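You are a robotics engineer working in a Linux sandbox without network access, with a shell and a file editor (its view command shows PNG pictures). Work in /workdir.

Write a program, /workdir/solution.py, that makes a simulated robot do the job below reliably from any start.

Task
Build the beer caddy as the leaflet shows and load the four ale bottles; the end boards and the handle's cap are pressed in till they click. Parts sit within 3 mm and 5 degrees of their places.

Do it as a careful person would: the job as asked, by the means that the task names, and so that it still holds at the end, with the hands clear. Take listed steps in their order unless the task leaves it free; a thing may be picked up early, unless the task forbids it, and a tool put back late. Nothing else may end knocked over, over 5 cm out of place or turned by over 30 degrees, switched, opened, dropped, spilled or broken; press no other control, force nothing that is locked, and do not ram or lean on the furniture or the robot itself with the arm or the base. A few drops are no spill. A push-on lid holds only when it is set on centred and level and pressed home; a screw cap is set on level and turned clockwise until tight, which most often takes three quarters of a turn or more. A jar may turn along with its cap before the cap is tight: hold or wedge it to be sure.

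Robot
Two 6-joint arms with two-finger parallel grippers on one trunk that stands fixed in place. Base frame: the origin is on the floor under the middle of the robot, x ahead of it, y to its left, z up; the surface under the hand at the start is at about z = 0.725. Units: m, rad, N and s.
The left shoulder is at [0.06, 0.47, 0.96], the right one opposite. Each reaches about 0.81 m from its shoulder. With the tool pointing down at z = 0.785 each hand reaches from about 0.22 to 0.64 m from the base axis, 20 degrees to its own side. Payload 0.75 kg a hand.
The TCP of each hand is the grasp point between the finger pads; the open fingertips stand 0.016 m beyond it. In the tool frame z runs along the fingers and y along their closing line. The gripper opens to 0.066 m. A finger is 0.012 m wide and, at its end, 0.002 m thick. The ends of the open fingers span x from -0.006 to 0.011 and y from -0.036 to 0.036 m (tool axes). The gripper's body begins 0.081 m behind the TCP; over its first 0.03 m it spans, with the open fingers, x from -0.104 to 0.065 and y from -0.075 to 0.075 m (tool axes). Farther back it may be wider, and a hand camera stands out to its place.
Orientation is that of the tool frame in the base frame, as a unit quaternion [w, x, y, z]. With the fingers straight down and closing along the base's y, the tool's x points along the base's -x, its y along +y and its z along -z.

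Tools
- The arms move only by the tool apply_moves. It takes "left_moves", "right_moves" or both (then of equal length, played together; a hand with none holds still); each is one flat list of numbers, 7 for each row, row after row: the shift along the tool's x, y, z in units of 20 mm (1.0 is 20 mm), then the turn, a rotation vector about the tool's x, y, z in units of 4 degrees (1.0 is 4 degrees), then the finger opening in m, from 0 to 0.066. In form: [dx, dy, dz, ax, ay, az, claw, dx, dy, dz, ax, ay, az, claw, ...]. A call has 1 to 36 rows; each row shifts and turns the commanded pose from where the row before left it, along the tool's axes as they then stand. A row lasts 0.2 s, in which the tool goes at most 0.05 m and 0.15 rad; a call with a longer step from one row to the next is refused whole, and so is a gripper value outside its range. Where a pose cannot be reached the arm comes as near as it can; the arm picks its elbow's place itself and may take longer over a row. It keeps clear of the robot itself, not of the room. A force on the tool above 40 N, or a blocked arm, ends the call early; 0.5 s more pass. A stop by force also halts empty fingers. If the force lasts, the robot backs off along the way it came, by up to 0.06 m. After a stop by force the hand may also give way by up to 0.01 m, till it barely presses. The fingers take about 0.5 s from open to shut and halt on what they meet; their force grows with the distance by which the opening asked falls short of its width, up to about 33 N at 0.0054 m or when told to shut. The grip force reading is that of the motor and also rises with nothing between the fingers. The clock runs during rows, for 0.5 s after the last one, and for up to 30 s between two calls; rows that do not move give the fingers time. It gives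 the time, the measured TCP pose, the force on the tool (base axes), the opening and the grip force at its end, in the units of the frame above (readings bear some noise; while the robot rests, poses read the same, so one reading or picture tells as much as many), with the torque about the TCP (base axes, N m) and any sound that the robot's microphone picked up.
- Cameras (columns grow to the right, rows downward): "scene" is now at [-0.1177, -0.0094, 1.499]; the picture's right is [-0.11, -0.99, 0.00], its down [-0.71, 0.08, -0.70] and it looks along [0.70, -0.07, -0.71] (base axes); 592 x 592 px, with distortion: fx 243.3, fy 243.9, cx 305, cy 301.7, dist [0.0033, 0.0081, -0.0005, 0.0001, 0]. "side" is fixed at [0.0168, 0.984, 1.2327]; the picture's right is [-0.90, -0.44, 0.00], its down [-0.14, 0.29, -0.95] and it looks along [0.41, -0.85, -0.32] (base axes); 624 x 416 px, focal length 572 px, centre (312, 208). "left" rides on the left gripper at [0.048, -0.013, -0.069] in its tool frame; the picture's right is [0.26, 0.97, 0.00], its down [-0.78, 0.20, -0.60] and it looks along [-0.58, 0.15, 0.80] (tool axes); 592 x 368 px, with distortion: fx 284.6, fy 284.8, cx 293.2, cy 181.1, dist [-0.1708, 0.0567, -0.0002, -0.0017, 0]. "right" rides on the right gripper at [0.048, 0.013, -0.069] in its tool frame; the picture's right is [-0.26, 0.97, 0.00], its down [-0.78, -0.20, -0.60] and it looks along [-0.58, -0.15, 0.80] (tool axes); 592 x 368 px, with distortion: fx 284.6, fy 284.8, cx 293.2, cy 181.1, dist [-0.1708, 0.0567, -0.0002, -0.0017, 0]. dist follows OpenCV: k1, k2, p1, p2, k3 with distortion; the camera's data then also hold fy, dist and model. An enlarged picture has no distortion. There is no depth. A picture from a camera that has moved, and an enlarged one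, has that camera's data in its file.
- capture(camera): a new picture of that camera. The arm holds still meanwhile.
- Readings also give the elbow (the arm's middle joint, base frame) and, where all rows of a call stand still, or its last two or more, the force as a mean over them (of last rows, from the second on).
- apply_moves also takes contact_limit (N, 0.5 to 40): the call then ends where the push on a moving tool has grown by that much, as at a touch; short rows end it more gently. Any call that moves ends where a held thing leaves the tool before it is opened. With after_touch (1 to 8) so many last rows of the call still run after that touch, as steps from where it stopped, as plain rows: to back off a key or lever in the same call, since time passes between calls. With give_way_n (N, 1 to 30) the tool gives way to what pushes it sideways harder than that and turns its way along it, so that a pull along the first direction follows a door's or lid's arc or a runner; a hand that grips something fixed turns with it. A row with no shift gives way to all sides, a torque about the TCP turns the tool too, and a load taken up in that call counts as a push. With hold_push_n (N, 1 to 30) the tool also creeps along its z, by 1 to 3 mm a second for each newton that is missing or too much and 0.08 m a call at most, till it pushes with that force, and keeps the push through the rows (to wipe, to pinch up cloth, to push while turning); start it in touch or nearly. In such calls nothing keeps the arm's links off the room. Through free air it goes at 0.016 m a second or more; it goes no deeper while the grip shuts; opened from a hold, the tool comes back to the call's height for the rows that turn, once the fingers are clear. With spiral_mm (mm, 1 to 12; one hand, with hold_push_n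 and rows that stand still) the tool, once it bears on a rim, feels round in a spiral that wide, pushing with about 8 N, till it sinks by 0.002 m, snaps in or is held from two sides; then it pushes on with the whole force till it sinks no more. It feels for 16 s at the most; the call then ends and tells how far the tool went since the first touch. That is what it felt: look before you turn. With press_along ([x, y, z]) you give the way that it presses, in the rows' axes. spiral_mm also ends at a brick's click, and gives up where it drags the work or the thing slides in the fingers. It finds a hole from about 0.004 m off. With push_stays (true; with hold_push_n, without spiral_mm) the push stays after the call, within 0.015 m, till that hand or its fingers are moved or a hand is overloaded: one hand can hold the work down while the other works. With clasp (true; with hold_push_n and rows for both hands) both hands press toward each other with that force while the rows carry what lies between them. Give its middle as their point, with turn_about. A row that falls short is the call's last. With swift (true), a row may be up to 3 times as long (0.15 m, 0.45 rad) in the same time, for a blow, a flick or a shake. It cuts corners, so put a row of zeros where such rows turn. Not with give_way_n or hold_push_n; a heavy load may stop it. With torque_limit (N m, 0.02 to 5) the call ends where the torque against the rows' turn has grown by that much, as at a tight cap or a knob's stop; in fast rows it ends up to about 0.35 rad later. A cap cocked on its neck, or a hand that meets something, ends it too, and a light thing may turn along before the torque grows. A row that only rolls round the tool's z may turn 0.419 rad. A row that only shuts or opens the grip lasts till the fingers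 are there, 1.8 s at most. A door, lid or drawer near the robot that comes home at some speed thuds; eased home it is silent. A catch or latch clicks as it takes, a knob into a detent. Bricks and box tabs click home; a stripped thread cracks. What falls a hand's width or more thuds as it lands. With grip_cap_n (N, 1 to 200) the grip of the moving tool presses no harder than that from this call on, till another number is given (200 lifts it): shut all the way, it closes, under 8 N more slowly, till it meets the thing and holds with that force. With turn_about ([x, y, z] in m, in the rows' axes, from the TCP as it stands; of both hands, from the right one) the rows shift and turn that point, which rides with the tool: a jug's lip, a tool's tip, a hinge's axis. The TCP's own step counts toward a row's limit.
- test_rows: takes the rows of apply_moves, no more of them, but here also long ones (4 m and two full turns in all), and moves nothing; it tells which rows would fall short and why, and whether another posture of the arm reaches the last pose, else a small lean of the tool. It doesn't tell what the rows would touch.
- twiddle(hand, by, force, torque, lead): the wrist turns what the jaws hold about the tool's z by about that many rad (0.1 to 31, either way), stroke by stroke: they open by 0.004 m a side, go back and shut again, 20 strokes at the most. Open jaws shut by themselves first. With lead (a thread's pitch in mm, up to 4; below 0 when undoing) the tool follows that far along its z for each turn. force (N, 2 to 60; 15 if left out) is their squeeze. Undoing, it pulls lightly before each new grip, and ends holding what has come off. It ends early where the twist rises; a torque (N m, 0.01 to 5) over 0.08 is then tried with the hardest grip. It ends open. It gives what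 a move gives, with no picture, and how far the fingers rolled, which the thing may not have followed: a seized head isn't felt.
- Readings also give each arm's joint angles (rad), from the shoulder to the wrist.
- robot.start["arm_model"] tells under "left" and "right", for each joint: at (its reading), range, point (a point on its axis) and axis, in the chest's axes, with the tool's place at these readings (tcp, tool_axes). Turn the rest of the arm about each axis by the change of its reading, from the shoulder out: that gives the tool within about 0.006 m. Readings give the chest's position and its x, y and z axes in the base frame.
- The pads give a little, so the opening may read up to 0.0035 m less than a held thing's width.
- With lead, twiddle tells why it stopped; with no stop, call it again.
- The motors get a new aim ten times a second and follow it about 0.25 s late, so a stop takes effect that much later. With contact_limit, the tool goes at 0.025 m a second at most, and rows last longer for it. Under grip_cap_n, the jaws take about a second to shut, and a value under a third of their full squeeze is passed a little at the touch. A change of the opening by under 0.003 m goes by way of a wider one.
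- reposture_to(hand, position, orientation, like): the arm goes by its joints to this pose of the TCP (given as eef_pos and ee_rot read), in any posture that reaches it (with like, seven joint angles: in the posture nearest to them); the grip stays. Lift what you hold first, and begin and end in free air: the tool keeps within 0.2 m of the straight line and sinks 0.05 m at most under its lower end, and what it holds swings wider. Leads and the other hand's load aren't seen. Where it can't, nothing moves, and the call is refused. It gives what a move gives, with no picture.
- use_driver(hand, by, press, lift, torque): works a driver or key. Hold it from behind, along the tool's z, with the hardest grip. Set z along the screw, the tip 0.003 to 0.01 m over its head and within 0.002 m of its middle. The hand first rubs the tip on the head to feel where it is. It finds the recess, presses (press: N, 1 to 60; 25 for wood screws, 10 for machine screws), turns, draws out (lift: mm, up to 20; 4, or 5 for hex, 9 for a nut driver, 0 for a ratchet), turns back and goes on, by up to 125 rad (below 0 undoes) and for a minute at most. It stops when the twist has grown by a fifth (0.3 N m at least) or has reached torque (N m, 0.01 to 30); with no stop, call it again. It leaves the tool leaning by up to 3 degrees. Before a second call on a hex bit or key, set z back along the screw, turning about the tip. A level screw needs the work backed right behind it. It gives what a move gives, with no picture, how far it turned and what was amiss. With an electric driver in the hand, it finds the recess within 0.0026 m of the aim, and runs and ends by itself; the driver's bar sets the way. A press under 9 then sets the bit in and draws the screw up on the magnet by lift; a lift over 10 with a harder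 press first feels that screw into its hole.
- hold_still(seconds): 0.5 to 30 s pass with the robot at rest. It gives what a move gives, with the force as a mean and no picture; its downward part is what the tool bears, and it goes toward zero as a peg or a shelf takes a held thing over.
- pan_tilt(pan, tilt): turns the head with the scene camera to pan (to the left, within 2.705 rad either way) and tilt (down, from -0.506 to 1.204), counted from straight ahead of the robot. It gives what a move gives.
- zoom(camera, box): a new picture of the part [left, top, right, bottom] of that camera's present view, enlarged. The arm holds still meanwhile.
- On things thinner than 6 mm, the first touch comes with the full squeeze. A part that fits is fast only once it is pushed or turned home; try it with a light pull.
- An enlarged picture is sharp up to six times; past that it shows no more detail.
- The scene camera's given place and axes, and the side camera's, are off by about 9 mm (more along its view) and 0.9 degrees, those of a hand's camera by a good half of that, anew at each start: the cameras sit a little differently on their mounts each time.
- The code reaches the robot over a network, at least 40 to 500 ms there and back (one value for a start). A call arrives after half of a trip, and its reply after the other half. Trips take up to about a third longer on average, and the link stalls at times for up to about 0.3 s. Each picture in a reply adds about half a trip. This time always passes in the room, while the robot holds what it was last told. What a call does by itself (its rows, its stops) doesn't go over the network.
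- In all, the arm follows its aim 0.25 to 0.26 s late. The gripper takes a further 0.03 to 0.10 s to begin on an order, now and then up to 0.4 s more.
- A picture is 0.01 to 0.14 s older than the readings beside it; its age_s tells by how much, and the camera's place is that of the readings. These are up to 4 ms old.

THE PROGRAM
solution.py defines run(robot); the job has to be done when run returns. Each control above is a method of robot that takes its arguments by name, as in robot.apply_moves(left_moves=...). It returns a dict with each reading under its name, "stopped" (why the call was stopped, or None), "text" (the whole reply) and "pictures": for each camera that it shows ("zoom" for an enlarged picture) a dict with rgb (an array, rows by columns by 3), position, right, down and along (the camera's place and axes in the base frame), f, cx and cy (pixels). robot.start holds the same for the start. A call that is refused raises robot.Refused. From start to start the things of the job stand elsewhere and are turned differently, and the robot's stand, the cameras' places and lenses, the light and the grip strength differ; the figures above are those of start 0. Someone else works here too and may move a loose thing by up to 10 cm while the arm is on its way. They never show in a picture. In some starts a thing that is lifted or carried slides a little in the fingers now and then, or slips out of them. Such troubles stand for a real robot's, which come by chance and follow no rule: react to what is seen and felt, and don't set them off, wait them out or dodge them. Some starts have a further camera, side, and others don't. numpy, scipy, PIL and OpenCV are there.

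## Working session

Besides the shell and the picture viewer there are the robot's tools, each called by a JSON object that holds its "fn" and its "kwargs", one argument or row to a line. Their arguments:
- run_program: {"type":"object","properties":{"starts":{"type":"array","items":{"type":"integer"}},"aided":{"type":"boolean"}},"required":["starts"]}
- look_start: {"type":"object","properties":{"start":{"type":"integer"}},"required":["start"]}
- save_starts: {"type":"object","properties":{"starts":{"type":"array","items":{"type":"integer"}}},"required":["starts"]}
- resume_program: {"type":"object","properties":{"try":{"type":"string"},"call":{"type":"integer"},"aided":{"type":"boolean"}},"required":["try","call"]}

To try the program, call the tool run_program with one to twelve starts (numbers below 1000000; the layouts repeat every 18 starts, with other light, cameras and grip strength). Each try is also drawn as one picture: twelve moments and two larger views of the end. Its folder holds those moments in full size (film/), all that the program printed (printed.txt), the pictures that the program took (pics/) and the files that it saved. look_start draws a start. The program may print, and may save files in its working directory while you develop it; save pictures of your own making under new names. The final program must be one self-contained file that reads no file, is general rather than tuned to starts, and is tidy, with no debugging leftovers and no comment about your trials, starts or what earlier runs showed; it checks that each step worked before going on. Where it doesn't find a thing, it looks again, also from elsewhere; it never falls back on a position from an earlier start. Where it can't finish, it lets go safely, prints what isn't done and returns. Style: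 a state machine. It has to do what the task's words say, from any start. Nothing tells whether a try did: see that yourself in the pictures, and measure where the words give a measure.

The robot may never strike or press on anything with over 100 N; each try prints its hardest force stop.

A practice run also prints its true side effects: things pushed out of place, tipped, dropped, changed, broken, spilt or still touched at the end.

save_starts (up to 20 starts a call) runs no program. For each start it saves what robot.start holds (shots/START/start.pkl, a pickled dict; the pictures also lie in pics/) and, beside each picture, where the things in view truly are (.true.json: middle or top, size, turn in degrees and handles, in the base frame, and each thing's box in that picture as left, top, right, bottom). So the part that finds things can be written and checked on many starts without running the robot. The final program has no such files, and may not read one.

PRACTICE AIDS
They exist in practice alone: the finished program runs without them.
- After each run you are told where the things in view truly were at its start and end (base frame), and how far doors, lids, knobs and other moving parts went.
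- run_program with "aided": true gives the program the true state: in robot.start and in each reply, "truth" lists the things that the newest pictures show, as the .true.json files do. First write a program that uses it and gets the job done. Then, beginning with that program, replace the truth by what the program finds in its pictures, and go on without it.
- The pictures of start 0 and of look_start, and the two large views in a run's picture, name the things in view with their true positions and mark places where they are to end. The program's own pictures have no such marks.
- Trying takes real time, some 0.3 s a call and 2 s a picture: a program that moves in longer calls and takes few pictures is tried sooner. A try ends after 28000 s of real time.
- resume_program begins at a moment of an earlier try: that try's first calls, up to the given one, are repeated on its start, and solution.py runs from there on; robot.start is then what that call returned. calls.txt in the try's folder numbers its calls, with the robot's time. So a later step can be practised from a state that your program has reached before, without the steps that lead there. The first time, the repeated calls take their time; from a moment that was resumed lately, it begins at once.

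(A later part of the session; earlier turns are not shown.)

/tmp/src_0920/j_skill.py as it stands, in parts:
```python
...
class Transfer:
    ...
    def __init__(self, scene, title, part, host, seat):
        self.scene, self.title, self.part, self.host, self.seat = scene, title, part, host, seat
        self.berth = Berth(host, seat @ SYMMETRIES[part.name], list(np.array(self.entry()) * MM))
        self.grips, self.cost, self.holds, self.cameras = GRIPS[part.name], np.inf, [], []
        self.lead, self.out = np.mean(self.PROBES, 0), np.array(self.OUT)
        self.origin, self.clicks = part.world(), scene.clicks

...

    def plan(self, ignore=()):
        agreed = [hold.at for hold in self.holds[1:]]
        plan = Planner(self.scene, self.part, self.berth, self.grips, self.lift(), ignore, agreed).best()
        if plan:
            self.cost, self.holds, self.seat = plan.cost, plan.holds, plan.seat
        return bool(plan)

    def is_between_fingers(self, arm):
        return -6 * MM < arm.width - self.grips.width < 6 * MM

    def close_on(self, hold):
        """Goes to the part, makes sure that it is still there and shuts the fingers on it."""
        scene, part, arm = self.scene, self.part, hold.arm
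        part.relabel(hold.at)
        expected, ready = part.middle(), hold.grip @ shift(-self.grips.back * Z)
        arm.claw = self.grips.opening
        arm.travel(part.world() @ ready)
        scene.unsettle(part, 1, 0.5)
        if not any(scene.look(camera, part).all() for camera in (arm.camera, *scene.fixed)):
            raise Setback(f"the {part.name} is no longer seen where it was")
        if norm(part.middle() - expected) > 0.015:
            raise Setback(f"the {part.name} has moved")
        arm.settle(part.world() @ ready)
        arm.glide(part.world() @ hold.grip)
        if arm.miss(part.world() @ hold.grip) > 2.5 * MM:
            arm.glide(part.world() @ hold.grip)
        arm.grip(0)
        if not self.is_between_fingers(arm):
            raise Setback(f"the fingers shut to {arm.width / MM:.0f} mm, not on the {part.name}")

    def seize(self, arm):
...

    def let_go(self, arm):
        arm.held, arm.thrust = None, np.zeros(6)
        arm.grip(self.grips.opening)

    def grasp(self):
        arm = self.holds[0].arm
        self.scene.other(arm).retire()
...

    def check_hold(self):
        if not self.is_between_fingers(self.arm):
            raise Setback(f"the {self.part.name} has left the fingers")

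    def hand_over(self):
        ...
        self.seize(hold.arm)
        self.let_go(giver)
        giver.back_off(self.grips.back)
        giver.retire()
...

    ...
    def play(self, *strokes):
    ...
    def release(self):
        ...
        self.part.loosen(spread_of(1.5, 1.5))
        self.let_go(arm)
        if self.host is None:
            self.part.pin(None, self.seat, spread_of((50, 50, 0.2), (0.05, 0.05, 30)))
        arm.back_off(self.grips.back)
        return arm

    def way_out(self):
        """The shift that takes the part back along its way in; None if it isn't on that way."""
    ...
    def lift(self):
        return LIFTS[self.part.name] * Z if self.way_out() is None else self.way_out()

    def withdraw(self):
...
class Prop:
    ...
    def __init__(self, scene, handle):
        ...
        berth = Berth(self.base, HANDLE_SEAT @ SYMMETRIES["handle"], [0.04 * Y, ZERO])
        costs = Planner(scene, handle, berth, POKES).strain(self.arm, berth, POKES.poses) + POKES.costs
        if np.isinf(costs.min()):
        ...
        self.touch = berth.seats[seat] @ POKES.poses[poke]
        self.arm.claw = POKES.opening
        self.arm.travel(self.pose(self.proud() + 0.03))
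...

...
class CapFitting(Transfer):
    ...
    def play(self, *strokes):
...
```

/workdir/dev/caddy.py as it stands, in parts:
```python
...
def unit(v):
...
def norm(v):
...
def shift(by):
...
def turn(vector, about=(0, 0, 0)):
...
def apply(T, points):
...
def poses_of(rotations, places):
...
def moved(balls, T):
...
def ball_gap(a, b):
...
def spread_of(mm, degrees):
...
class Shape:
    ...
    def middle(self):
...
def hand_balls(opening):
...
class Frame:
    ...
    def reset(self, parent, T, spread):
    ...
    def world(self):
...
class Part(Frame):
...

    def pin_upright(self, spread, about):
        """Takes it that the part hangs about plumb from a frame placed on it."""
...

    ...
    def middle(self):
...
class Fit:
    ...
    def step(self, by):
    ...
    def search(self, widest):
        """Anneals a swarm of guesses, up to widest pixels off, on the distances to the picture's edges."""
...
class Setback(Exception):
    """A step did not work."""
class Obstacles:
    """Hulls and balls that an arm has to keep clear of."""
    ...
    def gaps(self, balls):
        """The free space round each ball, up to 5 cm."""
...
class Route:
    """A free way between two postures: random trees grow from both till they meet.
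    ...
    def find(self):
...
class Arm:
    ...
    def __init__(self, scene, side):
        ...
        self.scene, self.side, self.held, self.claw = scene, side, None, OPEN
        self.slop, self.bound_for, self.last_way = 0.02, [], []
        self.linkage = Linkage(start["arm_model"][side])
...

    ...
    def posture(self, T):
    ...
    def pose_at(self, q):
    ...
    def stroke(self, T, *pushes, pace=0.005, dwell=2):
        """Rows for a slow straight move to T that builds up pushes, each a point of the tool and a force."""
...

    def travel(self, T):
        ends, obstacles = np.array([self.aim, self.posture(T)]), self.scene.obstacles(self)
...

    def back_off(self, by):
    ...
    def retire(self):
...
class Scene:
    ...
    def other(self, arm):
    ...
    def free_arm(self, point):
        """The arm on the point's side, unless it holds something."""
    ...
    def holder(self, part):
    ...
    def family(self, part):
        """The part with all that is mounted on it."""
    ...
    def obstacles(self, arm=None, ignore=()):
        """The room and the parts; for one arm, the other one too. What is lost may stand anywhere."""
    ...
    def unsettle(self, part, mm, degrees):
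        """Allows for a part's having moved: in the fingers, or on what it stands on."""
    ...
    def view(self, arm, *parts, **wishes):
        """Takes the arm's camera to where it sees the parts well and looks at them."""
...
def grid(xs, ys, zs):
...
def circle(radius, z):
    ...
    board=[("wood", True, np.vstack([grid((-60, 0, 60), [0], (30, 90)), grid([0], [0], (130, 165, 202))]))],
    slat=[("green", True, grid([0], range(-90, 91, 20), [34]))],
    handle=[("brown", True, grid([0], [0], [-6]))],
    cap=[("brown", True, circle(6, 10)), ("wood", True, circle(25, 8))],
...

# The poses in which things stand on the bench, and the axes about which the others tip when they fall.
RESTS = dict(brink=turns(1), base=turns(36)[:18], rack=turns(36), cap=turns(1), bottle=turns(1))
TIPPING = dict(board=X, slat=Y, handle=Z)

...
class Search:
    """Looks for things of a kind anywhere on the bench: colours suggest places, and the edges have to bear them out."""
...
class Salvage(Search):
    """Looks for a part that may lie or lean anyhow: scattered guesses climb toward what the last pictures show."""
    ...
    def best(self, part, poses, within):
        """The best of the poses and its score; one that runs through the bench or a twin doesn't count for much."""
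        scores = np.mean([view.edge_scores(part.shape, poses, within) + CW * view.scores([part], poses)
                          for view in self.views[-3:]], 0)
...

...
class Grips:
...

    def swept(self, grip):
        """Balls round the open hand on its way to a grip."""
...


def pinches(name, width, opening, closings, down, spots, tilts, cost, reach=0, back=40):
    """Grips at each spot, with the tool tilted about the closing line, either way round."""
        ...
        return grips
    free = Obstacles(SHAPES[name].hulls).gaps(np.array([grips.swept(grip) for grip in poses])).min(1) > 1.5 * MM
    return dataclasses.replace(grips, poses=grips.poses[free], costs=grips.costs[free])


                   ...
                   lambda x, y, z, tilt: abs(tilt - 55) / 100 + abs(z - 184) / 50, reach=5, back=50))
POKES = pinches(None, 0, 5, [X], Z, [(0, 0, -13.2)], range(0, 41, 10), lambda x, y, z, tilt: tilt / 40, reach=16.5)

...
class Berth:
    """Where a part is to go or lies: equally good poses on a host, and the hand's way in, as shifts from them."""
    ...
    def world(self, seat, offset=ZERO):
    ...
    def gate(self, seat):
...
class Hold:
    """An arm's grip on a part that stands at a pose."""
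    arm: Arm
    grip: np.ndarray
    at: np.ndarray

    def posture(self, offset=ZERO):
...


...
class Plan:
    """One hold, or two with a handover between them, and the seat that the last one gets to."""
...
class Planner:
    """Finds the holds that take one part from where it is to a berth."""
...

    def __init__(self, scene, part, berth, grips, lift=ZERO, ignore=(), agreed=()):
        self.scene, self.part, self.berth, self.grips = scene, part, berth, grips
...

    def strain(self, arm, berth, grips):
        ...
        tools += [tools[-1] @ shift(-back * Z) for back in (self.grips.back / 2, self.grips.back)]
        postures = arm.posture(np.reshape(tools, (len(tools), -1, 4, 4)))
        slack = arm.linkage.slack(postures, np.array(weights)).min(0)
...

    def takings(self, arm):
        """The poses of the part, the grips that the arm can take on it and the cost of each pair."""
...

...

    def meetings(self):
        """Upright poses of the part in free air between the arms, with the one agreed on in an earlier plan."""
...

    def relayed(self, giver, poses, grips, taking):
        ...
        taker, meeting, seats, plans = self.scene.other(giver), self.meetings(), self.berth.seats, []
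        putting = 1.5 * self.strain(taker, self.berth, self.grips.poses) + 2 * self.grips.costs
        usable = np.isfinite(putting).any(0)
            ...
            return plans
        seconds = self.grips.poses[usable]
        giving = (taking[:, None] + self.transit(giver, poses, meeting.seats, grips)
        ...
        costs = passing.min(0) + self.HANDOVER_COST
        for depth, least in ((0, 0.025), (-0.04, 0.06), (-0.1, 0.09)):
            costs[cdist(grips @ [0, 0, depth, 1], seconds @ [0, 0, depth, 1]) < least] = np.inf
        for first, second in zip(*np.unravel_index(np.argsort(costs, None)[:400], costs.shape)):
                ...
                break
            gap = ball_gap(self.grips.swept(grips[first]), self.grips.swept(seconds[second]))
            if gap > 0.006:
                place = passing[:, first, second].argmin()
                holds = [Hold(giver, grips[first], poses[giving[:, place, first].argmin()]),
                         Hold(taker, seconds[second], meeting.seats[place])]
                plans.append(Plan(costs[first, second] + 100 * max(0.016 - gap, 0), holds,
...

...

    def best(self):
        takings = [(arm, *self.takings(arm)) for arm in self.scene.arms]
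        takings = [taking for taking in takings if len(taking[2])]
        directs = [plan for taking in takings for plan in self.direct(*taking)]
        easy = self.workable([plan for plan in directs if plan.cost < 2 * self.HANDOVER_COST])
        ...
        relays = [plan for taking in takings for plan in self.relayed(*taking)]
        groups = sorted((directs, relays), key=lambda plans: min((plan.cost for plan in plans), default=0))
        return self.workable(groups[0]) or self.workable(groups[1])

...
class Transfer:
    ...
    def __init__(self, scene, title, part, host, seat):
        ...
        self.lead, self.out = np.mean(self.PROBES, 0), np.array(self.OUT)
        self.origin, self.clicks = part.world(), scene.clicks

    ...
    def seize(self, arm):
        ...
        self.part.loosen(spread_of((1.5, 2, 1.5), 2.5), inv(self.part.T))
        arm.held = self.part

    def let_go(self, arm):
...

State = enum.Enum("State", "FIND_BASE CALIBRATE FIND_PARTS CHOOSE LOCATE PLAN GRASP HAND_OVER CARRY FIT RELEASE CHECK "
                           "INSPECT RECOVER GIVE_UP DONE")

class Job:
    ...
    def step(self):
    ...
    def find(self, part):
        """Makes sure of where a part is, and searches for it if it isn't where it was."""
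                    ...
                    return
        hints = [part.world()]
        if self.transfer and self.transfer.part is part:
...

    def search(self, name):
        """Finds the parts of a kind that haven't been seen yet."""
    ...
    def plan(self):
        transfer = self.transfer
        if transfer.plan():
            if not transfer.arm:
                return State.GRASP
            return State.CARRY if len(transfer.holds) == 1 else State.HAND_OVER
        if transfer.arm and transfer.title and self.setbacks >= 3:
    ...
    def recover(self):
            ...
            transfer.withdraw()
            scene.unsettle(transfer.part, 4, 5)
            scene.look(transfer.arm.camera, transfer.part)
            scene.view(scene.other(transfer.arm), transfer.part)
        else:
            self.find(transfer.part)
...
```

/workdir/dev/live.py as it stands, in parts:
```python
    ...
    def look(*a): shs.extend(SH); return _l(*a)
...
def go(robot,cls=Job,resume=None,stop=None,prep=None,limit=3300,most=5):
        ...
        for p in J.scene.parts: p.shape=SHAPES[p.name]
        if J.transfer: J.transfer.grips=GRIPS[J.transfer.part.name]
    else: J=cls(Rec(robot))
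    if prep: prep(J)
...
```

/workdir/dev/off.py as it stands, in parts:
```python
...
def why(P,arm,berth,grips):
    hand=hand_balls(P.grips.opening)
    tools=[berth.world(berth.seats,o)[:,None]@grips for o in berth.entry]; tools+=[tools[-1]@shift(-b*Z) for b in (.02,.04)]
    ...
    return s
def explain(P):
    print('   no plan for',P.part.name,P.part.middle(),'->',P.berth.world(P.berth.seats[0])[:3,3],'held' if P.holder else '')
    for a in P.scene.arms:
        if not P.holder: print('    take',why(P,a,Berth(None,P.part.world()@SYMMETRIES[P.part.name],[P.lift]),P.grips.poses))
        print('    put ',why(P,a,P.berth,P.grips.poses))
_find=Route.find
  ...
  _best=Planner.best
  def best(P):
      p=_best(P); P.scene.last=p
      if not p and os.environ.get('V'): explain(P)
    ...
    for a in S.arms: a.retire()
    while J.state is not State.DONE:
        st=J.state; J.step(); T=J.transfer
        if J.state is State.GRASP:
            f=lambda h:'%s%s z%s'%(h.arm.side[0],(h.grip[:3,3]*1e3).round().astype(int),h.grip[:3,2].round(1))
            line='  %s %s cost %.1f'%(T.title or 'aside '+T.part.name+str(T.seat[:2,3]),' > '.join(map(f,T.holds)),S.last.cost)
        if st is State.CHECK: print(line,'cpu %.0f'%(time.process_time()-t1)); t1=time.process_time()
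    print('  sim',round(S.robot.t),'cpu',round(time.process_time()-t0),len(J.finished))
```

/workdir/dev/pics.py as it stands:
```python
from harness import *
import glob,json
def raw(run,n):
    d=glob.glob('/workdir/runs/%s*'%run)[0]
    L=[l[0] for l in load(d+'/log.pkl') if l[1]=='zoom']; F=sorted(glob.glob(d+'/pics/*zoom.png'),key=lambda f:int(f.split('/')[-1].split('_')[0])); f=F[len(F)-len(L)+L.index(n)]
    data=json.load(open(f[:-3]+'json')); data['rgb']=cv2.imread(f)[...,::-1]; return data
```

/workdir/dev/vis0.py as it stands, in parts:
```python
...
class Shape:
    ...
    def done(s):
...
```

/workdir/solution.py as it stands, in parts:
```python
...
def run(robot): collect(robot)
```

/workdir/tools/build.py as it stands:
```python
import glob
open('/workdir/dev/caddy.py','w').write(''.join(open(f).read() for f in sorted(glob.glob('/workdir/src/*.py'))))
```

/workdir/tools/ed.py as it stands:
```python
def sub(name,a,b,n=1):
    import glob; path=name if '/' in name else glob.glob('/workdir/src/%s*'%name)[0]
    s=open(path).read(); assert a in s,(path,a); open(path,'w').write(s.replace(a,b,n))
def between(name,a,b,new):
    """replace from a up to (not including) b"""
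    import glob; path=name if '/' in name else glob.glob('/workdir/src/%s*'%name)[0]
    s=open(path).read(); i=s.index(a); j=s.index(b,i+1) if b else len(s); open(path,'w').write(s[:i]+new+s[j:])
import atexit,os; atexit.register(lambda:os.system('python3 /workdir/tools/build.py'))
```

View /tmp/m.png

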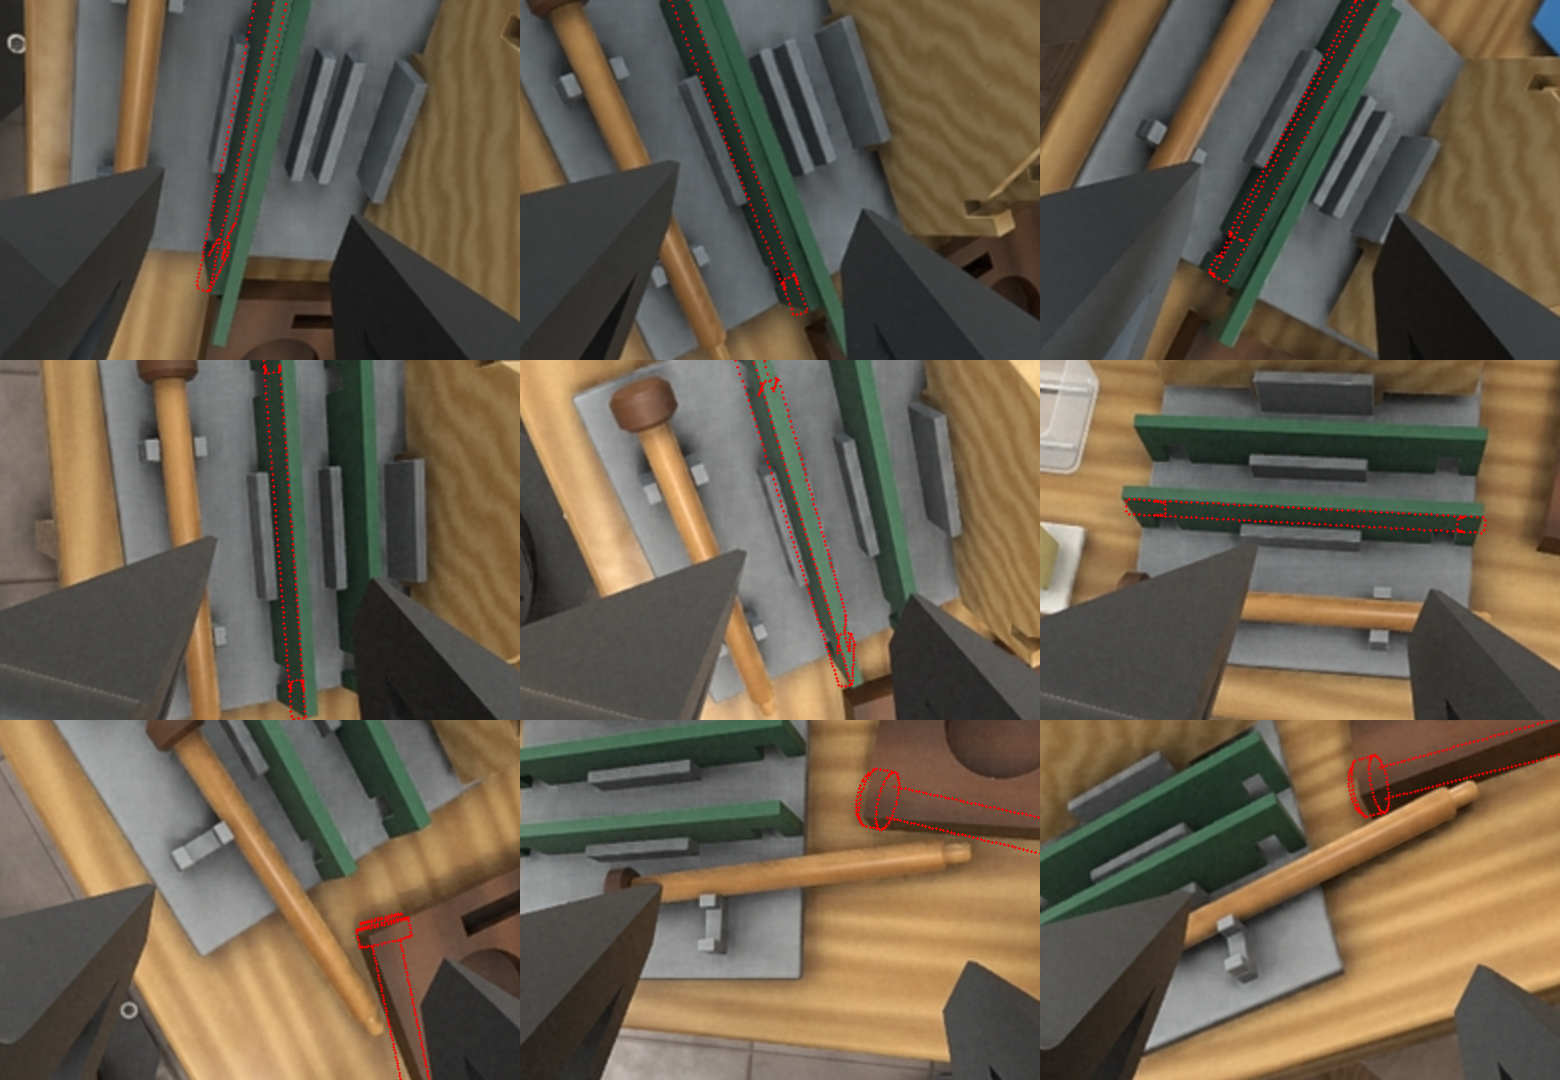

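```bash
cd /workdir/tools; cat > /tmp/e.py <<'E'
from ed import *
sub('h','''    slat=[("green", True, grid([0], range(-90, 91, 20), [34]))],
    handle=[("brown", True, grid([0], [0], [-6]))],''','''    slat=[("green", True, np.vstack([grid([0], range(-96, 97, 32), (4, 36)), grid([0], (-96, 96), (15, 25))])),
          ("green", False, np.vstack([grid([0], range(-90, 91, 45), (-12, 52)), grid([0], (-106, 106), (10, 30))]))],
    handle=[("brown", True, circle(9, -6)), ("wood", True, grid([0], [0], range(25, 190, 20)))],''')
E
PYTHONPATH=. python3 /tmp/e.py
(cd /tmp/w1; python3 /workdir/dev/salv.py 75 77 > o 2>&1) & (cd /tmp/w2; python3 /workdir/dev/salv.py 81 84 > o 2>&1); wait; cat /tmp/w1/o /tmp/w2/o | grep -v board
```

```text
75 slat   tilt 90:  e  4 t 88 s0.91 > e  3 sh0.92 |  e  3 t 88 s0.91 > e  3 sh0.93 |  e  3 t 92 s0.91 > e  3 sh0.95 | [-0.  3. -0.] 12s
75 handle tilt 90:  e  6 t 90 s0.84 > e  5 sh0.96 |  e  6 t 91 s0.84 > e  5 sh0.96 |  e  5 t 90 s0.84 > e  5 sh0.96 | [-0.  5. -0.] 13s
77 slat   tilt 19:  e  3 t 20 s0.74 > e  3 sh0.92 |  e  5 t 21 s0.73 > e  4 sh0.93 |  e  2 t 21 s0.73 > e  2 sh0.92 | [-1.  1.  1.] 11s
77 handle tilt 94:  e  1 t 95 s0.85 > e  5 sh0.71 |  e  2 t 94 s0.87 > e  4 sh0.70 |  e  2 t 95 s0.87 > e  1 sh0.69 | [0. 2. 1.] 12s
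81 slat   tilt 0:  e  2 t  1 s0.94 > e  3 sh0.96 |  e  2 t  2 s0.93 > e  2 sh0.95 |  e  3 t  2 s0.96 > e  3 sh0.95 | [1. 2. 1.] 12s
81 handle tilt 90:  e  3 t 90 s0.71 > e  4 sh0.94 |  e  3 t 91 s0.71 > e  4 sh0.94 |  e  4 t 90 s0.71 > e  4 sh0.94 | [0. 4. 1.] 13s
84 slat   tilt 0:  e 14 t  0 s0.91 > e 14 sh0.99 |  e 14 t  0 s0.92 > e 14 sh0.99 |  e 14 t  0 s0.91 > e 14 sh0.99 | [14.  2.  1.] 11s
84 handle tilt 94:  e 14 t 94 s0.74 > e 14 sh0.98 |  e 14 t 94 s0.74 > e 14 sh0.99 |  e 15 t 94 s0.74 > e 15 sh0.98 | [14.  3.  1.] 12s
```

```bash
cd /workdir/tools; cat > /tmp/e.py <<'E'
from ed import *
sub('h','handle=Z)','handle=Z, cap=X, bottle=X)')
E
PYTHONPATH=. python3 /tmp/e.py
(cd /tmp/w1; ONLY="75bottle 77cap 77bottle" python3 /workdir/dev/salv.py 75 77 > o 2>&1) & (cd /tmp/w2; ONLY="81cap 84cap" python3 /workdir/dev/salv.py 81 84 > o 2>&1); wait; cat /tmp/w1/o /tmp/w2/o
```

```text
75 bottle tilt 0:  e  4 t  1 s0.68 > e  4 sh0.66 |  e  3 t  0 s0.67 > e  3 sh0.75 |  e  4 t  1 s0.68 > e  4 sh0.72 | [ 1.  3. -2.] 11s
77 cap    tilt 0:  e  3 t  6 s1.19 > e  3 sh0.91 |  e  4 t  3 s1.21 > e  4 sh0.95 |  e  4 t  2 s1.22 > e  4 sh0.95 | [ 2.  1. -3.] 8s
77 bottle tilt 0:  e  1 t  1 s0.59 > e  2 sh0.78 |  e  1 t  0 s0.58 > e  1 sh0.75 |  e  0 t  1 s0.59 > e  2 sh0.77 | [-0. -0.  0.] 11s
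81 cap    tilt 87:  e  4 t 86 s0.95 > e  4 sh0.63 |  e  5 t 72 s0.89 > e  5 sh0.73 |  e  5 t 88 s0.99 > e  5 sh0.69 | [ 4.  3. -3.] 8s
84 cap    tilt 0:  e 15 t  4 s1.00 > e 15 sh0.84 |  e 15 t  6 s1.02 > e 15 sh0.92 |  e 15 t  6 s1.00 > e 15 sh0.92 | [15.  1. -2.] 8s
```

```bash
cd /workdir/tools; cat > /tmp/e.py <<'E'
from ed import *
sub('h','CW=.4\n',''); sub('h','CW * view','0.4 * view')
sub('h','and the axes about which the others tip when they fall.','and the axes about which they tip when they fall.')
# grips travel with the hold
sub('i','''    def swept(self, grip):''','''    def only(self, chosen):
        return dataclasses.replace(self, poses=self.poses[chosen], costs=self.costs[chosen])

    def swept(self, grip):''')
sub('i','''    free = Obstacles(SHAPES[name].hulls).gaps(np.array([grips.swept(grip) for grip in poses])).min(1) > 1.5 * MM
    return dataclasses.replace(grips, poses=grips.poses[free], costs=grips.costs[free])
''','''    return grips.only(Obstacles(SHAPES[name].hulls).gaps(np.array([*map(grips.swept, poses)])).min(1) > 1.5 * MM)
''')
sub('i','POKES = pinches','''GRIPS_WHEN_FLAT = dict(
    board=pinches("board", 46.6, 63, [X], Y, [(0, 0, 186)], (-15, 0, 15), lambda x, y, z, tilt: tilt / 30, reach=11),
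    slat=pinches("slat", 40, 54, [Z], X, [(0, y, 20) for y in range(-60, 61, 15)], range(-45, 46, 15),
                 lambda x, y, z, tilt: abs(y) / 60 + tilt / 100, reach=13),
    bottle=pinches("bottle", 28, 48, [X], -Z, [(0, 0, 199)], (80, 90, 100), lambda x, y, z, tilt: 0, reach=3))
POKES = pinches''')
sub('i','''    arm: Arm
    grip: np.ndarray
''','''    arm: Arm
    kind: Grips
    grip: np.ndarray
''')
between('i','    def __init__(self, scene, part, berth, grips','        postures = arm.posture(np.reshape','''    def __init__(self, scene, part, berth, lift=ZERO, ignore=(), agreed=()):
        self.scene, self.part, self.berth, self.grips = scene, part, berth, GRIPS[part.name]
        self.lift, self.agreed = lift, agreed
        self.holder, self.obstacles = scene.holder(part), scene.obstacles(ignore=[*scene.family(part), *ignore])

    def strain(self, arm, berth, grips):
        """How awkward each grip is at each seat and on the way in; infinite where it can't be done."""
        hand = hand_balls(grips.opening)
        tools = [berth.world(berth.seats, offset)[:, None] @ grips.poses for offset in berth.entry]
        weights = [[WEIGHTS[self.part.name]]] * len(tools) + [[0], [0]]
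        tools += [tools[-1] @ shift(-back * Z) for back in (grips.back / 2, grips.back)]
''')
between('i','    def takings(self, arm)','    def meetings(self)','''    def easiest(self, arms, grips):
        """The easiest hold on the part at the berth."""
        costs = np.array([self.strain(arm, self.berth, grips) for arm in arms]) + grips.costs
        if np.isinf(costs.min()):
            raise Setback(f"no hand can get at the {self.part.name}")
        arm, seat, grip = np.unravel_index(costs.argmin(), costs.shape)
        return Hold(arms[arm], grips, grips.poses[grip], self.berth.seats[seat])

    def takings(self, arm, grips):
        """The poses of the part, the grips that the arm can take on it and the cost of each pair."""
        if self.holder:
            poses, grips = self.part.world()[None], dataclasses.replace(grips.only([0]), poses=inv(self.part.T)[None])
            costs = np.full((1, 1), 0 if arm is self.holder else np.inf)
        else:
            poses = self.part.world() @ SYMMETRIES[self.part.name]
            costs = 0.7 * self.strain(arm, Berth(None, poses, [self.lift, ZERO]), grips) + grips.costs
        usable = np.isfinite(costs).any(0)
        return poses, grips.only(usable), costs[:, usable]

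    def passable(self, hold, goal, offset=ZERO):
        hand = np.vstack([hand_balls(hold.kind.width), moved(self.part.shape.balls, inv(hold.grip))])
        ends = hold.posture(offset), hold.arm.posture(goal @ hold.grip)
        return Route(hold.arm, ends, self.obstacles, hand, self.part).find()

    def transit(self, arm, starts, goals, grips):
        """What it costs to carry the part from each start to each goal with each grip."""
        change = arm.posture(starts[:, None] @ grips.poses)[:, None] - arm.posture(goals[:, None] @ grips.poses)
        return 0.1 * np.linalg.norm(change, axis=3) + 5 * np.maximum(np.abs(change[..., 3] + change[..., 5]) - 3, 0)

    def direct(self, arm, poses, grips, taking):
        """The plans in which the arm does it all; with a makeshift grip they are the last resort."""
        seats = self.berth.seats
        costs = (taking[:, None] + self.transit(arm, poses, self.berth.gate(seats), grips)
                 + 1.5 * self.strain(arm, self.berth, grips) + 10 * (grips.width > 2 * self.grips.width))
        for grip, cost in zip(grips.poses, np.moveaxis(costs, 2, 0)):
            start, seat = np.unravel_index(cost.argmin(), cost.shape)
            yield Plan(cost.min(), [Hold(arm, grips, grip, poses[start])], seats[seat])

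''')
sub('i','self.strain(taker, self.berth, self.grips.poses)','self.strain(taker, self.berth, self.grips)')
sub('i','seconds = self.grips.poses[usable]','seconds = self.grips.only(usable)')
sub('i','cdist(grips @ [0, 0, depth, 1], seconds @ [0','cdist(grips.poses @ [0, 0, depth, 1], seconds.poses @ [0')
sub('i','ball_gap(self.grips.swept(grips[first]), self.grips.swept(seconds[second]))','ball_gap(grips.swept(grips.poses[first]), seconds.swept(seconds.poses[second]))')
sub('i','Hold(giver, grips[first],','Hold(giver, grips, grips.poses[first],')
sub('i','Hold(taker, seconds[second],','Hold(taker, seconds, seconds.poses[second],')
between('i','    def best(self):','        directs = [','''    def best(self, grips):
        takings = [(arm, *self.takings(arm, grips)) for arm in self.scene.arms]
        takings = [taking for taking in takings if taking[-1].size]
''')
sub('f','self.slop, self.bound_for, self.last_way = 0.02, [], []','self.grips, self.slop, self.bound_for, self.last_way = None, 0.02, [], []')
sub('f','''    def travel(self, T):''','''    def has_hold(self):
        return abs(self.width - self.grips.width) < 6 * MM

    def let_go(self):
        self.held, self.thrust = None, np.zeros(6)
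        self.grip(self.grips.opening)

    def travel(self, T):''')
sub('e','''    def pin_upright(self''','''    def tilt(self):
        return np.arccos(np.clip(self.world()[2, 2], -1, 1))

    def pin_upright(self''')
sub('j','self.grips, self.cost, self.holds, self.cameras = GRIPS[part.name], np.inf, [], []','self.cost, self.holds, self.cameras = np.inf, [], []')
between('j','    def plan(self, ignore=())','        if plan:','''    def lies_flat(self):
        return not self.arm and self.part.name in GRIPS_WHEN_FLAT and abs(self.part.tilt() - np.pi / 2) < 30 * DEG

    def plan(self, ignore=()):
        agreed = [hold.at for hold in self.holds[1:]]
        grips = self.arm.grips if self.arm else (GRIPS_WHEN_FLAT if self.lies_flat() else GRIPS)[self.part.name]
        plan = Planner(self.scene, self.part, self.berth, self.lift(), ignore, agreed).best(grips)
''')
between('j','    def is_between_fingers','    def close_on','')
sub('j','''hold.grip @ shift(-self.grips.back * Z)
        arm.claw = self.grips.opening''','''hold.grip @ shift(-hold.kind.back * Z)
        arm.grips, arm.claw = hold.kind, hold.kind.opening''')
sub('j','self.is_between_fingers(arm)','arm.has_hold()',9)
sub('j','self.is_between_fingers(self.arm)','self.arm.has_hold()')
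between('j','    def let_go(self, arm)','    def grasp(self)','')
sub('j','self.let_go(giver)','giver.let_go()'); sub('j','self.let_go(arm)','arm.let_go()',9)
sub('j','giver.back_off(self.grips.back)','giver.back_off(giver.grips.back)')
sub('j','arm.back_off(self.grips.back)','arm.back_off(arm.grips.back)')
sub('j','''                arm.claw = self.grips.opening
''','''                arm.claw = max(arm.claw, 0.02)
''')
sub('j','''    def check_hold(self):''','''    def hoist(self):
        """Takes a heavy part that lies flat by its top and draws that up, so that the part swings upright."""
        scene, part, grips = self.scene, self.part, GRIPS_WHEN_FLAT[self.part.name]
        top, poses = part.world()[:3, 2] * grips.poses[0, 2, 3], part.world() @ SYMMETRIES[part.name]
        swing = part.tilt() * unit(np.cross(top, Z))
        arc = [rot(share * swing) @ top - top + 0.04 * share ** 6 * Z for share in np.linspace(0, 1, 7)]
        berth = Berth(None, poses[np.argsort(np.abs(poses[:, 2, 0]))[:2]], arc[::-1])
        hold = Planner(scene, part, berth).easiest(scene.arms, grips)
        scene.other(hold.arm).retire()
        self.close_on(hold)
        self.seize(hold.arm)
        start = self.arm.pose_at(self.arm.aim)
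        self.play(*(self.arm.stroke(shift(by) @ start, pace=0.008, dwell=0) for by in arc[1:]))
        self.check_hold()
        part.reset(self.arm.tool, turn(swing @ start[:3, :3], 0.008 * Z) @ part.T, spread_of(2, 1))
        self.reassess()

    def reassess(self):
        """Measures anew how the part sits in the fingers."""
        self.scene.unsettle(self.part, 4, 5)
        self.scene.look(self.arm.camera, self.part)
        self.scene.view(self.scene.other(self.arm), self.part)

    def check_hold(self):''')
sub('j','''        return LIFTS[self.part.name] * Z if self.way_out() is None else self.way_out()
''','''        """The shift that frees the part; one that leans is drawn out along itself."""
        up = self.part.world()[:3, 2] if 8 * DEG < self.part.tilt() < 50 * DEG else Z
        return LIFTS[self.part.name] * up / up[2] if self.way_out() is None else self.way_out()
''')
between('j','        costs = Planner(scene, handle, berth, POKES)','        self.arm.claw = POKES.opening','''        hold = Planner(scene, handle, berth).easiest([self.arm], POKES)
        self.touch = hold.at @ hold.grip
''')
sub('k','''            scene.unsettle(transfer.part, 4, 5)
            scene.look(transfer.arm.camera, transfer.part)
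            scene.view(scene.other(transfer.arm), transfer.part)
''','''            transfer.reassess()
''')
sub('k','"FIND_BASE CALIBRATE FIND_PARTS CHOOSE LOCATE PLAN GRASP HAND_OVER CARRY FIT RELEASE CHECK "\n                           "INSPECT','"FIND_BASE CALIBRATE FIND_PARTS CHOOSE LOCATE PLAN HOIST GRASP HAND_OVER CARRY FIT RELEASE "\n                           "CHECK INSPECT')
sub('k','''        transfer = self.transfer
        if transfer.plan():
''','''        transfer = self.transfer
        if transfer.lies_flat() and WEIGHTS[transfer.part.name] > 1:
            return State.HOIST
        if transfer.plan():
''')
sub('k','''    def grasp(self):''','''    def hoist(self):
        self.transfer.hoist()
        return State.PLAN

    def grasp(self):''')
sub('/workdir/dev/live.py',"        if J.transfer: J.transfer.grips=GRIPS[J.transfer.part.name]\n","        for a in J.scene.arms: a.grips=getattr(a,'grips',None) or J.transfer and GRIPS[J.transfer.part.name]\n")
E
PYTHONPATH=. python3 /tmp/e.py; grep -n "self.grips" ../src/j_skill.py; cat dry.sh
```

```text
#!/bin/bash
cd /workdir/dev; (python3 off.py $1 > /tmp/o1.txt 2>&1 &  python3 off.py $2 > /tmp/o2.txt 2>&1; wait); cat /tmp/o1.txt /tmp/o2.txt | grep -E "^==|^[A-Z_]+:|sim|bottle.*>|route|Trace|Error|Not done|aside" | cut -c1-150 | awk '/^==/{printf "\n"} {printf "%s |", $0}' | sed 's/ [rl]\[[^]]*\] z\[[^]]*\]//g; s/  */ /g; s/route None \([0-9.]*s [a-z]*\)[^|]*/route None \1/g'; echo
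```

```bash
cd /workdir/tools; cat > /tmp/e.py <<'E'
from ed import *
between('k','        hints = [part.world()]','    def search(self, name)','''        transfer, hints = self.transfer, [part.world()]
        handled = transfer and transfer.part is part and transfer.begun
        if handled:
            hints += [transfer.berth.world(transfer.seat), transfer.origin]
        way = np.linspace(*(apply(T, part.shape.middle()) for T in (hints[0], hints[-1])), 5)
        if part.name in TIPPING and (handled or part.name not in RESTS):
            Salvage(scene, [part], way, hints).run([])
        else:
            Search(scene, [part], way, hints).run([scene.free_arm(part.middle()).camera, *scene.fixed])

''')
sub('j','self.origin, self.clicks = part.world(), scene.clicks','self.origin, self.clicks, self.begun = part.world(), scene.clicks, False')
sub('j','        arm.held = self.part\n','        arm.held, self.begun = self.part, True\n')
sub('/workdir/dev/off.py','def best(P):\n      p=_best(P);','def best(P,*a):\n      p=_best(P,*a);')
sub('/workdir/dev/off.py',"        st=J.state; J.step(); T=J.transfer\n","""        st=J.state; J.step(); T=J.transfer
        if os.environ.get('FLAT') and st is State.CHOOSE and J.state is State.LOCATE and T.host:
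            p=T.part; m=p.middle(); sg=np.random.choice((1,-1))
            if p.name=='slat': p.T=shift(-.003*Z)@turn(sg*np.pi/2*Y,m)@p.T
            if p.name=='board': p.T=shift(.05*Z)@turn(-np.pi/2*Y,p.T[:3,3])@p.T
            if p.name=='cap': p.T=shift(.006*Z)@turn(np.random.uniform(0,6.3)*Z,m)@turn(np.pi/2*Y,m)@p.T
            if T.title=='the front right bottle': p.T=shift(.03*Z)@turn(np.pi/2*X,p.T[:3,3])@p.T
        if st is State.HOIST: line='  hoisted %s %s'%(T.title,T.arm and T.part.tilt())
        if st is State.HAND_OVER: line+=' handed'
""")
E
PYTHONPATH=. python3 /tmp/e.py; cd ../dev; (FLAT=1 timeout 200 python3 off.py 0 > /tmp/o1.txt 2>&1 &  FLAT=1 timeout 200 python3 off.py 3 > /tmp/o2.txt 2>&1; wait); cat /tmp/o1.txt /tmp/o2.txt | cut -c1-150
```

```text
== layout 0 [0. 0.]
Traceback (most recent call last):
  File "/workdir/dev/off.py", line 56, in <module>
    st=J.state; J.step(); T=J.transfer
                ~~~~~~^^
  File "/workdir/dev/caddy.py", line 2355, in step
    self.state = getattr(self, self.state.name.lower())()
                 ~~~~~~~~~~~~~~~~~~~~~~~~~~~~~~~~~~~~~~^^
  File "/workdir/dev/caddy.py", line 2530, in grasp
    self.transfer.grasp()
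    ~~~~~~~~~~~~~~~~~~~^^
  File "/workdir/dev/caddy.py", line 1903, in grasp
    self.close_on(self.holds[0])
    ~~~~~~~~~~~~~^^^^^^^^^^^^^^^
  File "/workdir/dev/caddy.py", line 1891, in close_on
    arm.grip(0)
    ~~~~~~~~^^^
  File "/workdir/dev/caddy.py", line 1165, in grip
    self.scene.play({self: self.rows([self.aim + self.thrust] * 5)})
    ~~~~~~~~~~~~~~~^^^^^^^^^^^^^^^^^^^^^^^^^^^^^^^^^^^^^^^^^^^^^^^^^
  File "/workdir/dev/off.py", line 18, in play
    a.read(a.root@a.linkage.tool(a.aim)); a.width=a.claw or (J.transfer.grips.width); a.fingers.shape=finger_shape(round(a.width,3))
                                                             ^^^^^^^^^^^^^^^^
AttributeError: 'Transfer' object has no attribute 'grips'
== layout 3 [-0.05  0.05]
Traceback (most recent call last):
  File "/workdir/dev/off.py", line 56, in <module>
    st=J.state; J.step(); T=J.transfer
                ~~~~~~^^
  File "/workdir/dev/caddy.py", line 2355, in step
    self.state = getattr(self, self.state.name.lower())()
                 ~~~~~~~~~~~~~~~~~~~~~~~~~~~~~~~~~~~~~~^^
  File "/workdir/dev/caddy.py", line 2530, in grasp
    self.transfer.grasp()
    ~~~~~~~~~~~~~~~~~~~^^
  File "/workdir/dev/caddy.py", line 1903, in grasp
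    self.close_on(self.holds[0])
    ~~~~~~~~~~~~~^^^^^^^^^^^^^^^
  File "/workdir/dev/caddy.py", line 1891, in close_on
    arm.grip(0)
    ~~~~~~~~^^^
  File "/workdir/dev/caddy.py", line 1165, in grip
    self.scene.play({self: self.rows([self.aim + self.thrust] * 5)})
    ~~~~~~~~~~~~~~~^^^^^^^^^^^^^^^^^^^^^^^^^^^^^^^^^^^^^^^^^^^^^^^^^
  File "/workdir/dev/off.py", line 18, in play
    a.read(a.root@a.linkage.tool(a.aim)); a.width=a.claw or (J.transfer.grips.width); a.fingers.shape=finger_shape(round(a.width,3))
                                                             ^^^^^^^^^^^^^^^^
AttributeError: 'Transfer' object has no attribute 'grips'
```

```bash
cd /workdir/dev; sed -i 's/(J.transfer.grips.width)/a.grips.width/; s/while J.state is not State.DONE:/while J.state is not State.DONE and J.setbacks<2:/' off.py; (FLAT=1 timeout 200 python3 off.py 0 > /tmp/o1.txt 2>&1 &  FLAT=1 timeout 200 python3 off.py 3 > /tmp/o2.txt 2>&1; wait); cat /tmp/o1.txt /tmp/o2.txt | grep -v '^ *[~^]*$' | cut -c1-150
```

```text
== layout 0 [0. 0.]
  the base r[-2 -2 30] z[ 0.2  0.3 -0.9] cost 2.3 cpu 2
    route 52 2.4s left [0.16 0.78 1.08 0.83 1.24 1.49] [0.8  0.47 1.33 0.81 1.26 1.55] [0.6  0.24 0.9 ] [0.32 0.01 0.99] [9. 9.]
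  hoisted the right end board 0.0 handed cpu 5
HOIST: no hand can get at the board
HOIST: no hand can get at the board
  sim 228 cpu 8 2
== layout 3 [-0.05  0.05]
  aside bottle[ 0.55 -0.16] r[  0  -5 186] z[ 0.   0.6 -0.8] cost 0.7 cpu 3
  the base l[-2  2 30] z[ 0.2 -0.3 -0.9] cost 2.1 cpu 1
PLAN: there is no way to move the board
PLAN: there is no way to move the board
  sim 195 cpu 4 1
```

```bash
cd /workdir/dev; sed -i "s/if os.environ.get('FLAT') and st is State.CHOOSE and J.state is State.LOCATE and T.host:/if st is State.CHOOSE and J.state is State.LOCATE and T.host and T.part.name in os.environ.get('FLAT',''):/" off.py; (FLAT="slat bottle" timeout 200 python3 off.py 0 5 > /tmp/o1.txt 2>&1 &  FLAT="slat cap" timeout 200 python3 off.py 3 6 > /tmp/o2.txt 2>&1; wait); cat /tmp/o1.txt /tmp/o2.txt | grep -v '^ *[~^]*$' | grep -v "board\|base\|handle \|back.*bottle\|left bottle"| cut -c1-150
```

```text
== layout 0 [0. 0.]
    route 52 2.4s left [0.16 0.78 1.08 0.83 1.24 1.49] [0.8  0.47 1.33 0.81 1.26 1.55] [0.6  0.24 0.9 ] [0.32 0.01 0.99] [9. 9.]
PLAN: there is no way to move the slat
PLAN: there is no way to move the slat
  sim 278 cpu 10 3
== layout 5 [-0.05  0.05]
  aside bottle[ 0.55 -0.26] r[  0  -5 187] z[ 0.   0.5 -0.9] cost 0.5 cpu 2
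PLAN: there is no way to move the slat
PLAN: there is no way to move the slat
  sim 291 cpu 5 3
== layout 3 [-0.05  0.05]
  aside bottle[ 0.55 -0.16] r[  0  -5 186] z[ 0.   0.6 -0.8] cost 0.7 cpu 3
PLAN: there is no way to move the slat
PLAN: there is no way to move the slat
  sim 321 cpu 6 3
== layout 6 [-0.05  0.  ]
  aside bottle[ 0.55 -0.29] r[  0  -5 187] z[ 0.   0.5 -0.9] cost 0.5 cpu 2
  aside bottle[ 0.55 -0.19] r[  0  -5 187] z[ 0.   0.5 -0.9] cost 0.5 cpu 1
PLAN: there is no way to move the slat
PLAN: there is no way to move the slat
  sim 388 cpu 9 3
```

```bash
cd /workdir/dev; sed -i "s/def explain(P):/def explain(P,G):/; s/\[P.lift\]),P.grips.poses/[P.lift,ZERO]),G.poses/; s/explain(P)$/explain(P,*a)/" off.py; python3 -c "
from caddy import *
print({k:len(g.poses) for k,g in GRIPS_WHEN_FLAT.items()})"; V=1 FLAT="slat" python3 off.py 5 2>&1 | tail -8 | cut -c1-200
```

```text
{'board': 6, 'slat': 122, 'bottle': 6}
    put  right n=392 slack ok per step [180 192 190 188] all 180 best 0.54 gaps max [40.6 20.3 28.  29.8] joint 20.3 n 56
   no plan for slat [0.37 0.24 0.75] -> [ 0.44 -0.    0.79] 
    take left n=244 slack ok per step [122 122 122 122] all 122 best 0.67 gaps max [22.5  7.7 16.  20.3] joint 7.7 n 74
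    put  left n=392 slack ok per step [180 192 190 188] all 180 best 0.54 gaps max [40.6 20.3 28.  29.8] joint 20.3 n 56
    take right n=244 slack ok per step [2 0 2 4] all 0 best -0.03
    put  right n=392 slack ok per step [180 192 190 188] all 180 best 0.54 gaps max [40.6 20.3 28.  29.8] joint 20.3 n 56
PLAN: there is no way to move the slat
  sim 291 cpu 5 3
```

```bash
cd /workdir/tools; cat > /tmp/e.py <<'E'
from ed import *
between('i','        """Upright poses of the part in free air','        room = self.obstacles','''        """Poses of the part in free air between the arms, with the one agreed on in an earlier plan."""
        random, shape = self.scene.belief.random, self.part.shape
        upright, roll = self.berth.world(self.berth.seats[0])[:3, :3], 1.3 * Y * (self.part.name == "slat")
        axes = [rot(random.uniform(0, 2 * np.pi) * Z) @ upright @ rot(random.uniform(-1, 1) * roll) for _ in range(300)]
        poses = poses_of(axes, random.uniform((0.22, -0.06, 0.9), (0.38, 0.06, 1.06), (300, 3))) @ shift(-shape.middle())
''')
E
PYTHONPATH=. python3 /tmp/e.py; cd ../dev; (FLAT="slat bottle" timeout 200 python3 off.py 0 5 > /tmp/o1.txt 2>&1 &  FLAT="slat cap" timeout 200 python3 off.py 3 6 > /tmp/o2.txt 2>&1; wait); cat /tmp/o1.txt /tmp/o2.txt | grep -v '^ *[~^]*$' | grep -v "board\|base\|handle \|back.*bottle\|left bottle\|aside"| cut -c1-150
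```

```text
== layout 0 [0. 0.]
PLAN: there is no way to move the slat
PLAN: there is no way to move the slat
  sim 261 cpu 8 3
== layout 5 [-0.05  0.05]
PLAN: there is no way to move the slat
PLAN: there is no way to move the slat
  sim 293 cpu 5 3
== layout 3 [-0.05  0.05]
PLAN: there is no way to move the slat
PLAN: there is no way to move the slat
  sim 327 cpu 6 3
== layout 6 [-0.05  0.  ]
PLAN: there is no way to move the slat
PLAN: there is no way to move the slat
  sim 367 cpu 7 3
```

```bash
cd /workdir/dev; sed 's/^        for depth, least in ((0, 0.025)/        print("DBG",np.isfinite(giving).any((0,2)).sum(),np.isfinite(getting).any((0,2)).sum(),np.isfinite(passing).any((1,2)).sum(),np.isfinite(costs).sum(),seconds.poses[:,1,3].max())\n&/; s/^        groups = sorted/        print("DBG relays",len(relays),len(directs))\n&/' caddy.py > /tmp/c.py; cp /tmp/c.py caddy.py; FLAT="slat" python3 off.py 5 2>&1 | tail -8 | cut -c1-200; python3 ../tools/build.py
```

```text
  the left end board l[  3   0 160] z[ 0.  0. -1.] cost 1.3 cpu 1
DBG relays 0 0
DBG relays 0 0
PLAN: there is no way to move the slat
DBG relays 0 0
DBG relays 0 0
PLAN: there is no way to move the slat
  sim 291 cpu 5 3
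```

```bash
cd /workdir/tools; python3 -c "
from ed import *
sub('i','\"slat\", 40, 54','\"slat\", 40, 49')"; cd ../dev; (FLAT="slat bottle" timeout 200 python3 off.py 0 5 > /tmp/o1.txt 2>&1 &  FLAT="slat cap" timeout 200 python3 off.py 3 6 > /tmp/o2.txt 2>&1; wait); cat /tmp/o1.txt /tmp/o2.txt | grep -v '^ *[~^]*$' | grep -v "board\|base\|handle \|back.*bottle\|left bottle\|aside"| cut -c1-150
```

```text
== layout 0 [0. 0.]
  the back slat l[-13 -42  20] z[1. 0. 0.] > r[ 0 18 33] z[ 0.  -0.2 -1. ] cost 6.6 handed cpu 2
  the front slat l[-13  61  20] z[ 1.  -0.3  0. ] > r[ 0  3 34] z[ 0.  0. -1.] cost 3.4 handed cpu 1
  the handle's cap r[ 0 -9 15] z[ 0.   0.8 -0.6] cost 4.6 cpu 1
HOIST: no hand can get at the bottle
HOIST: no hand can get at the bottle
  sim 809 cpu 16 10
== layout 5 [-0.05  0.05]
PLAN: there is no way to move the slat
PLAN: there is no way to move the slat
  sim 291 cpu 5 3
== layout 3 [-0.05  0.05]
PLAN: there is no way to move the slat
PLAN: there is no way to move the slat
  sim 327 cpu 5 3
== layout 6 [-0.05  0.  ]
PLAN: there is no way to move the slat
PLAN: there is no way to move the slat
  sim 366 cpu 7 3
```

```bash
cd /workdir/dev; sed -i "s/hand=hand_balls(P.grips.opening)/hand=hand_balls(grips.opening); grips=grips.poses/; s/ZERO\]),G.poses/ZERO]),G/; s/P.berth,P.grips.poses/P.berth,P.grips/" off.py; V=1 FLAT="slat" python3 off.py 5 2>&1 | tail -8 | grep "take left" | cut -c1-200;  V=1 FLAT="slat" python3 off.py 3 2>&1 | tail -8 | grep "take left" | cut -c1-200
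```

```text
    take left n=244 slack ok per step [122 122 122 122] all 122 best 0.67 gaps max [18.5 -0.5  6.7 13.5] joint -0.5 n 0
    take left n=244 slack ok per step [122 122 122 122] all 122 best 0.65 gaps max [18.5 -0.5  6.7 13.5] joint -0.5 n 0
```

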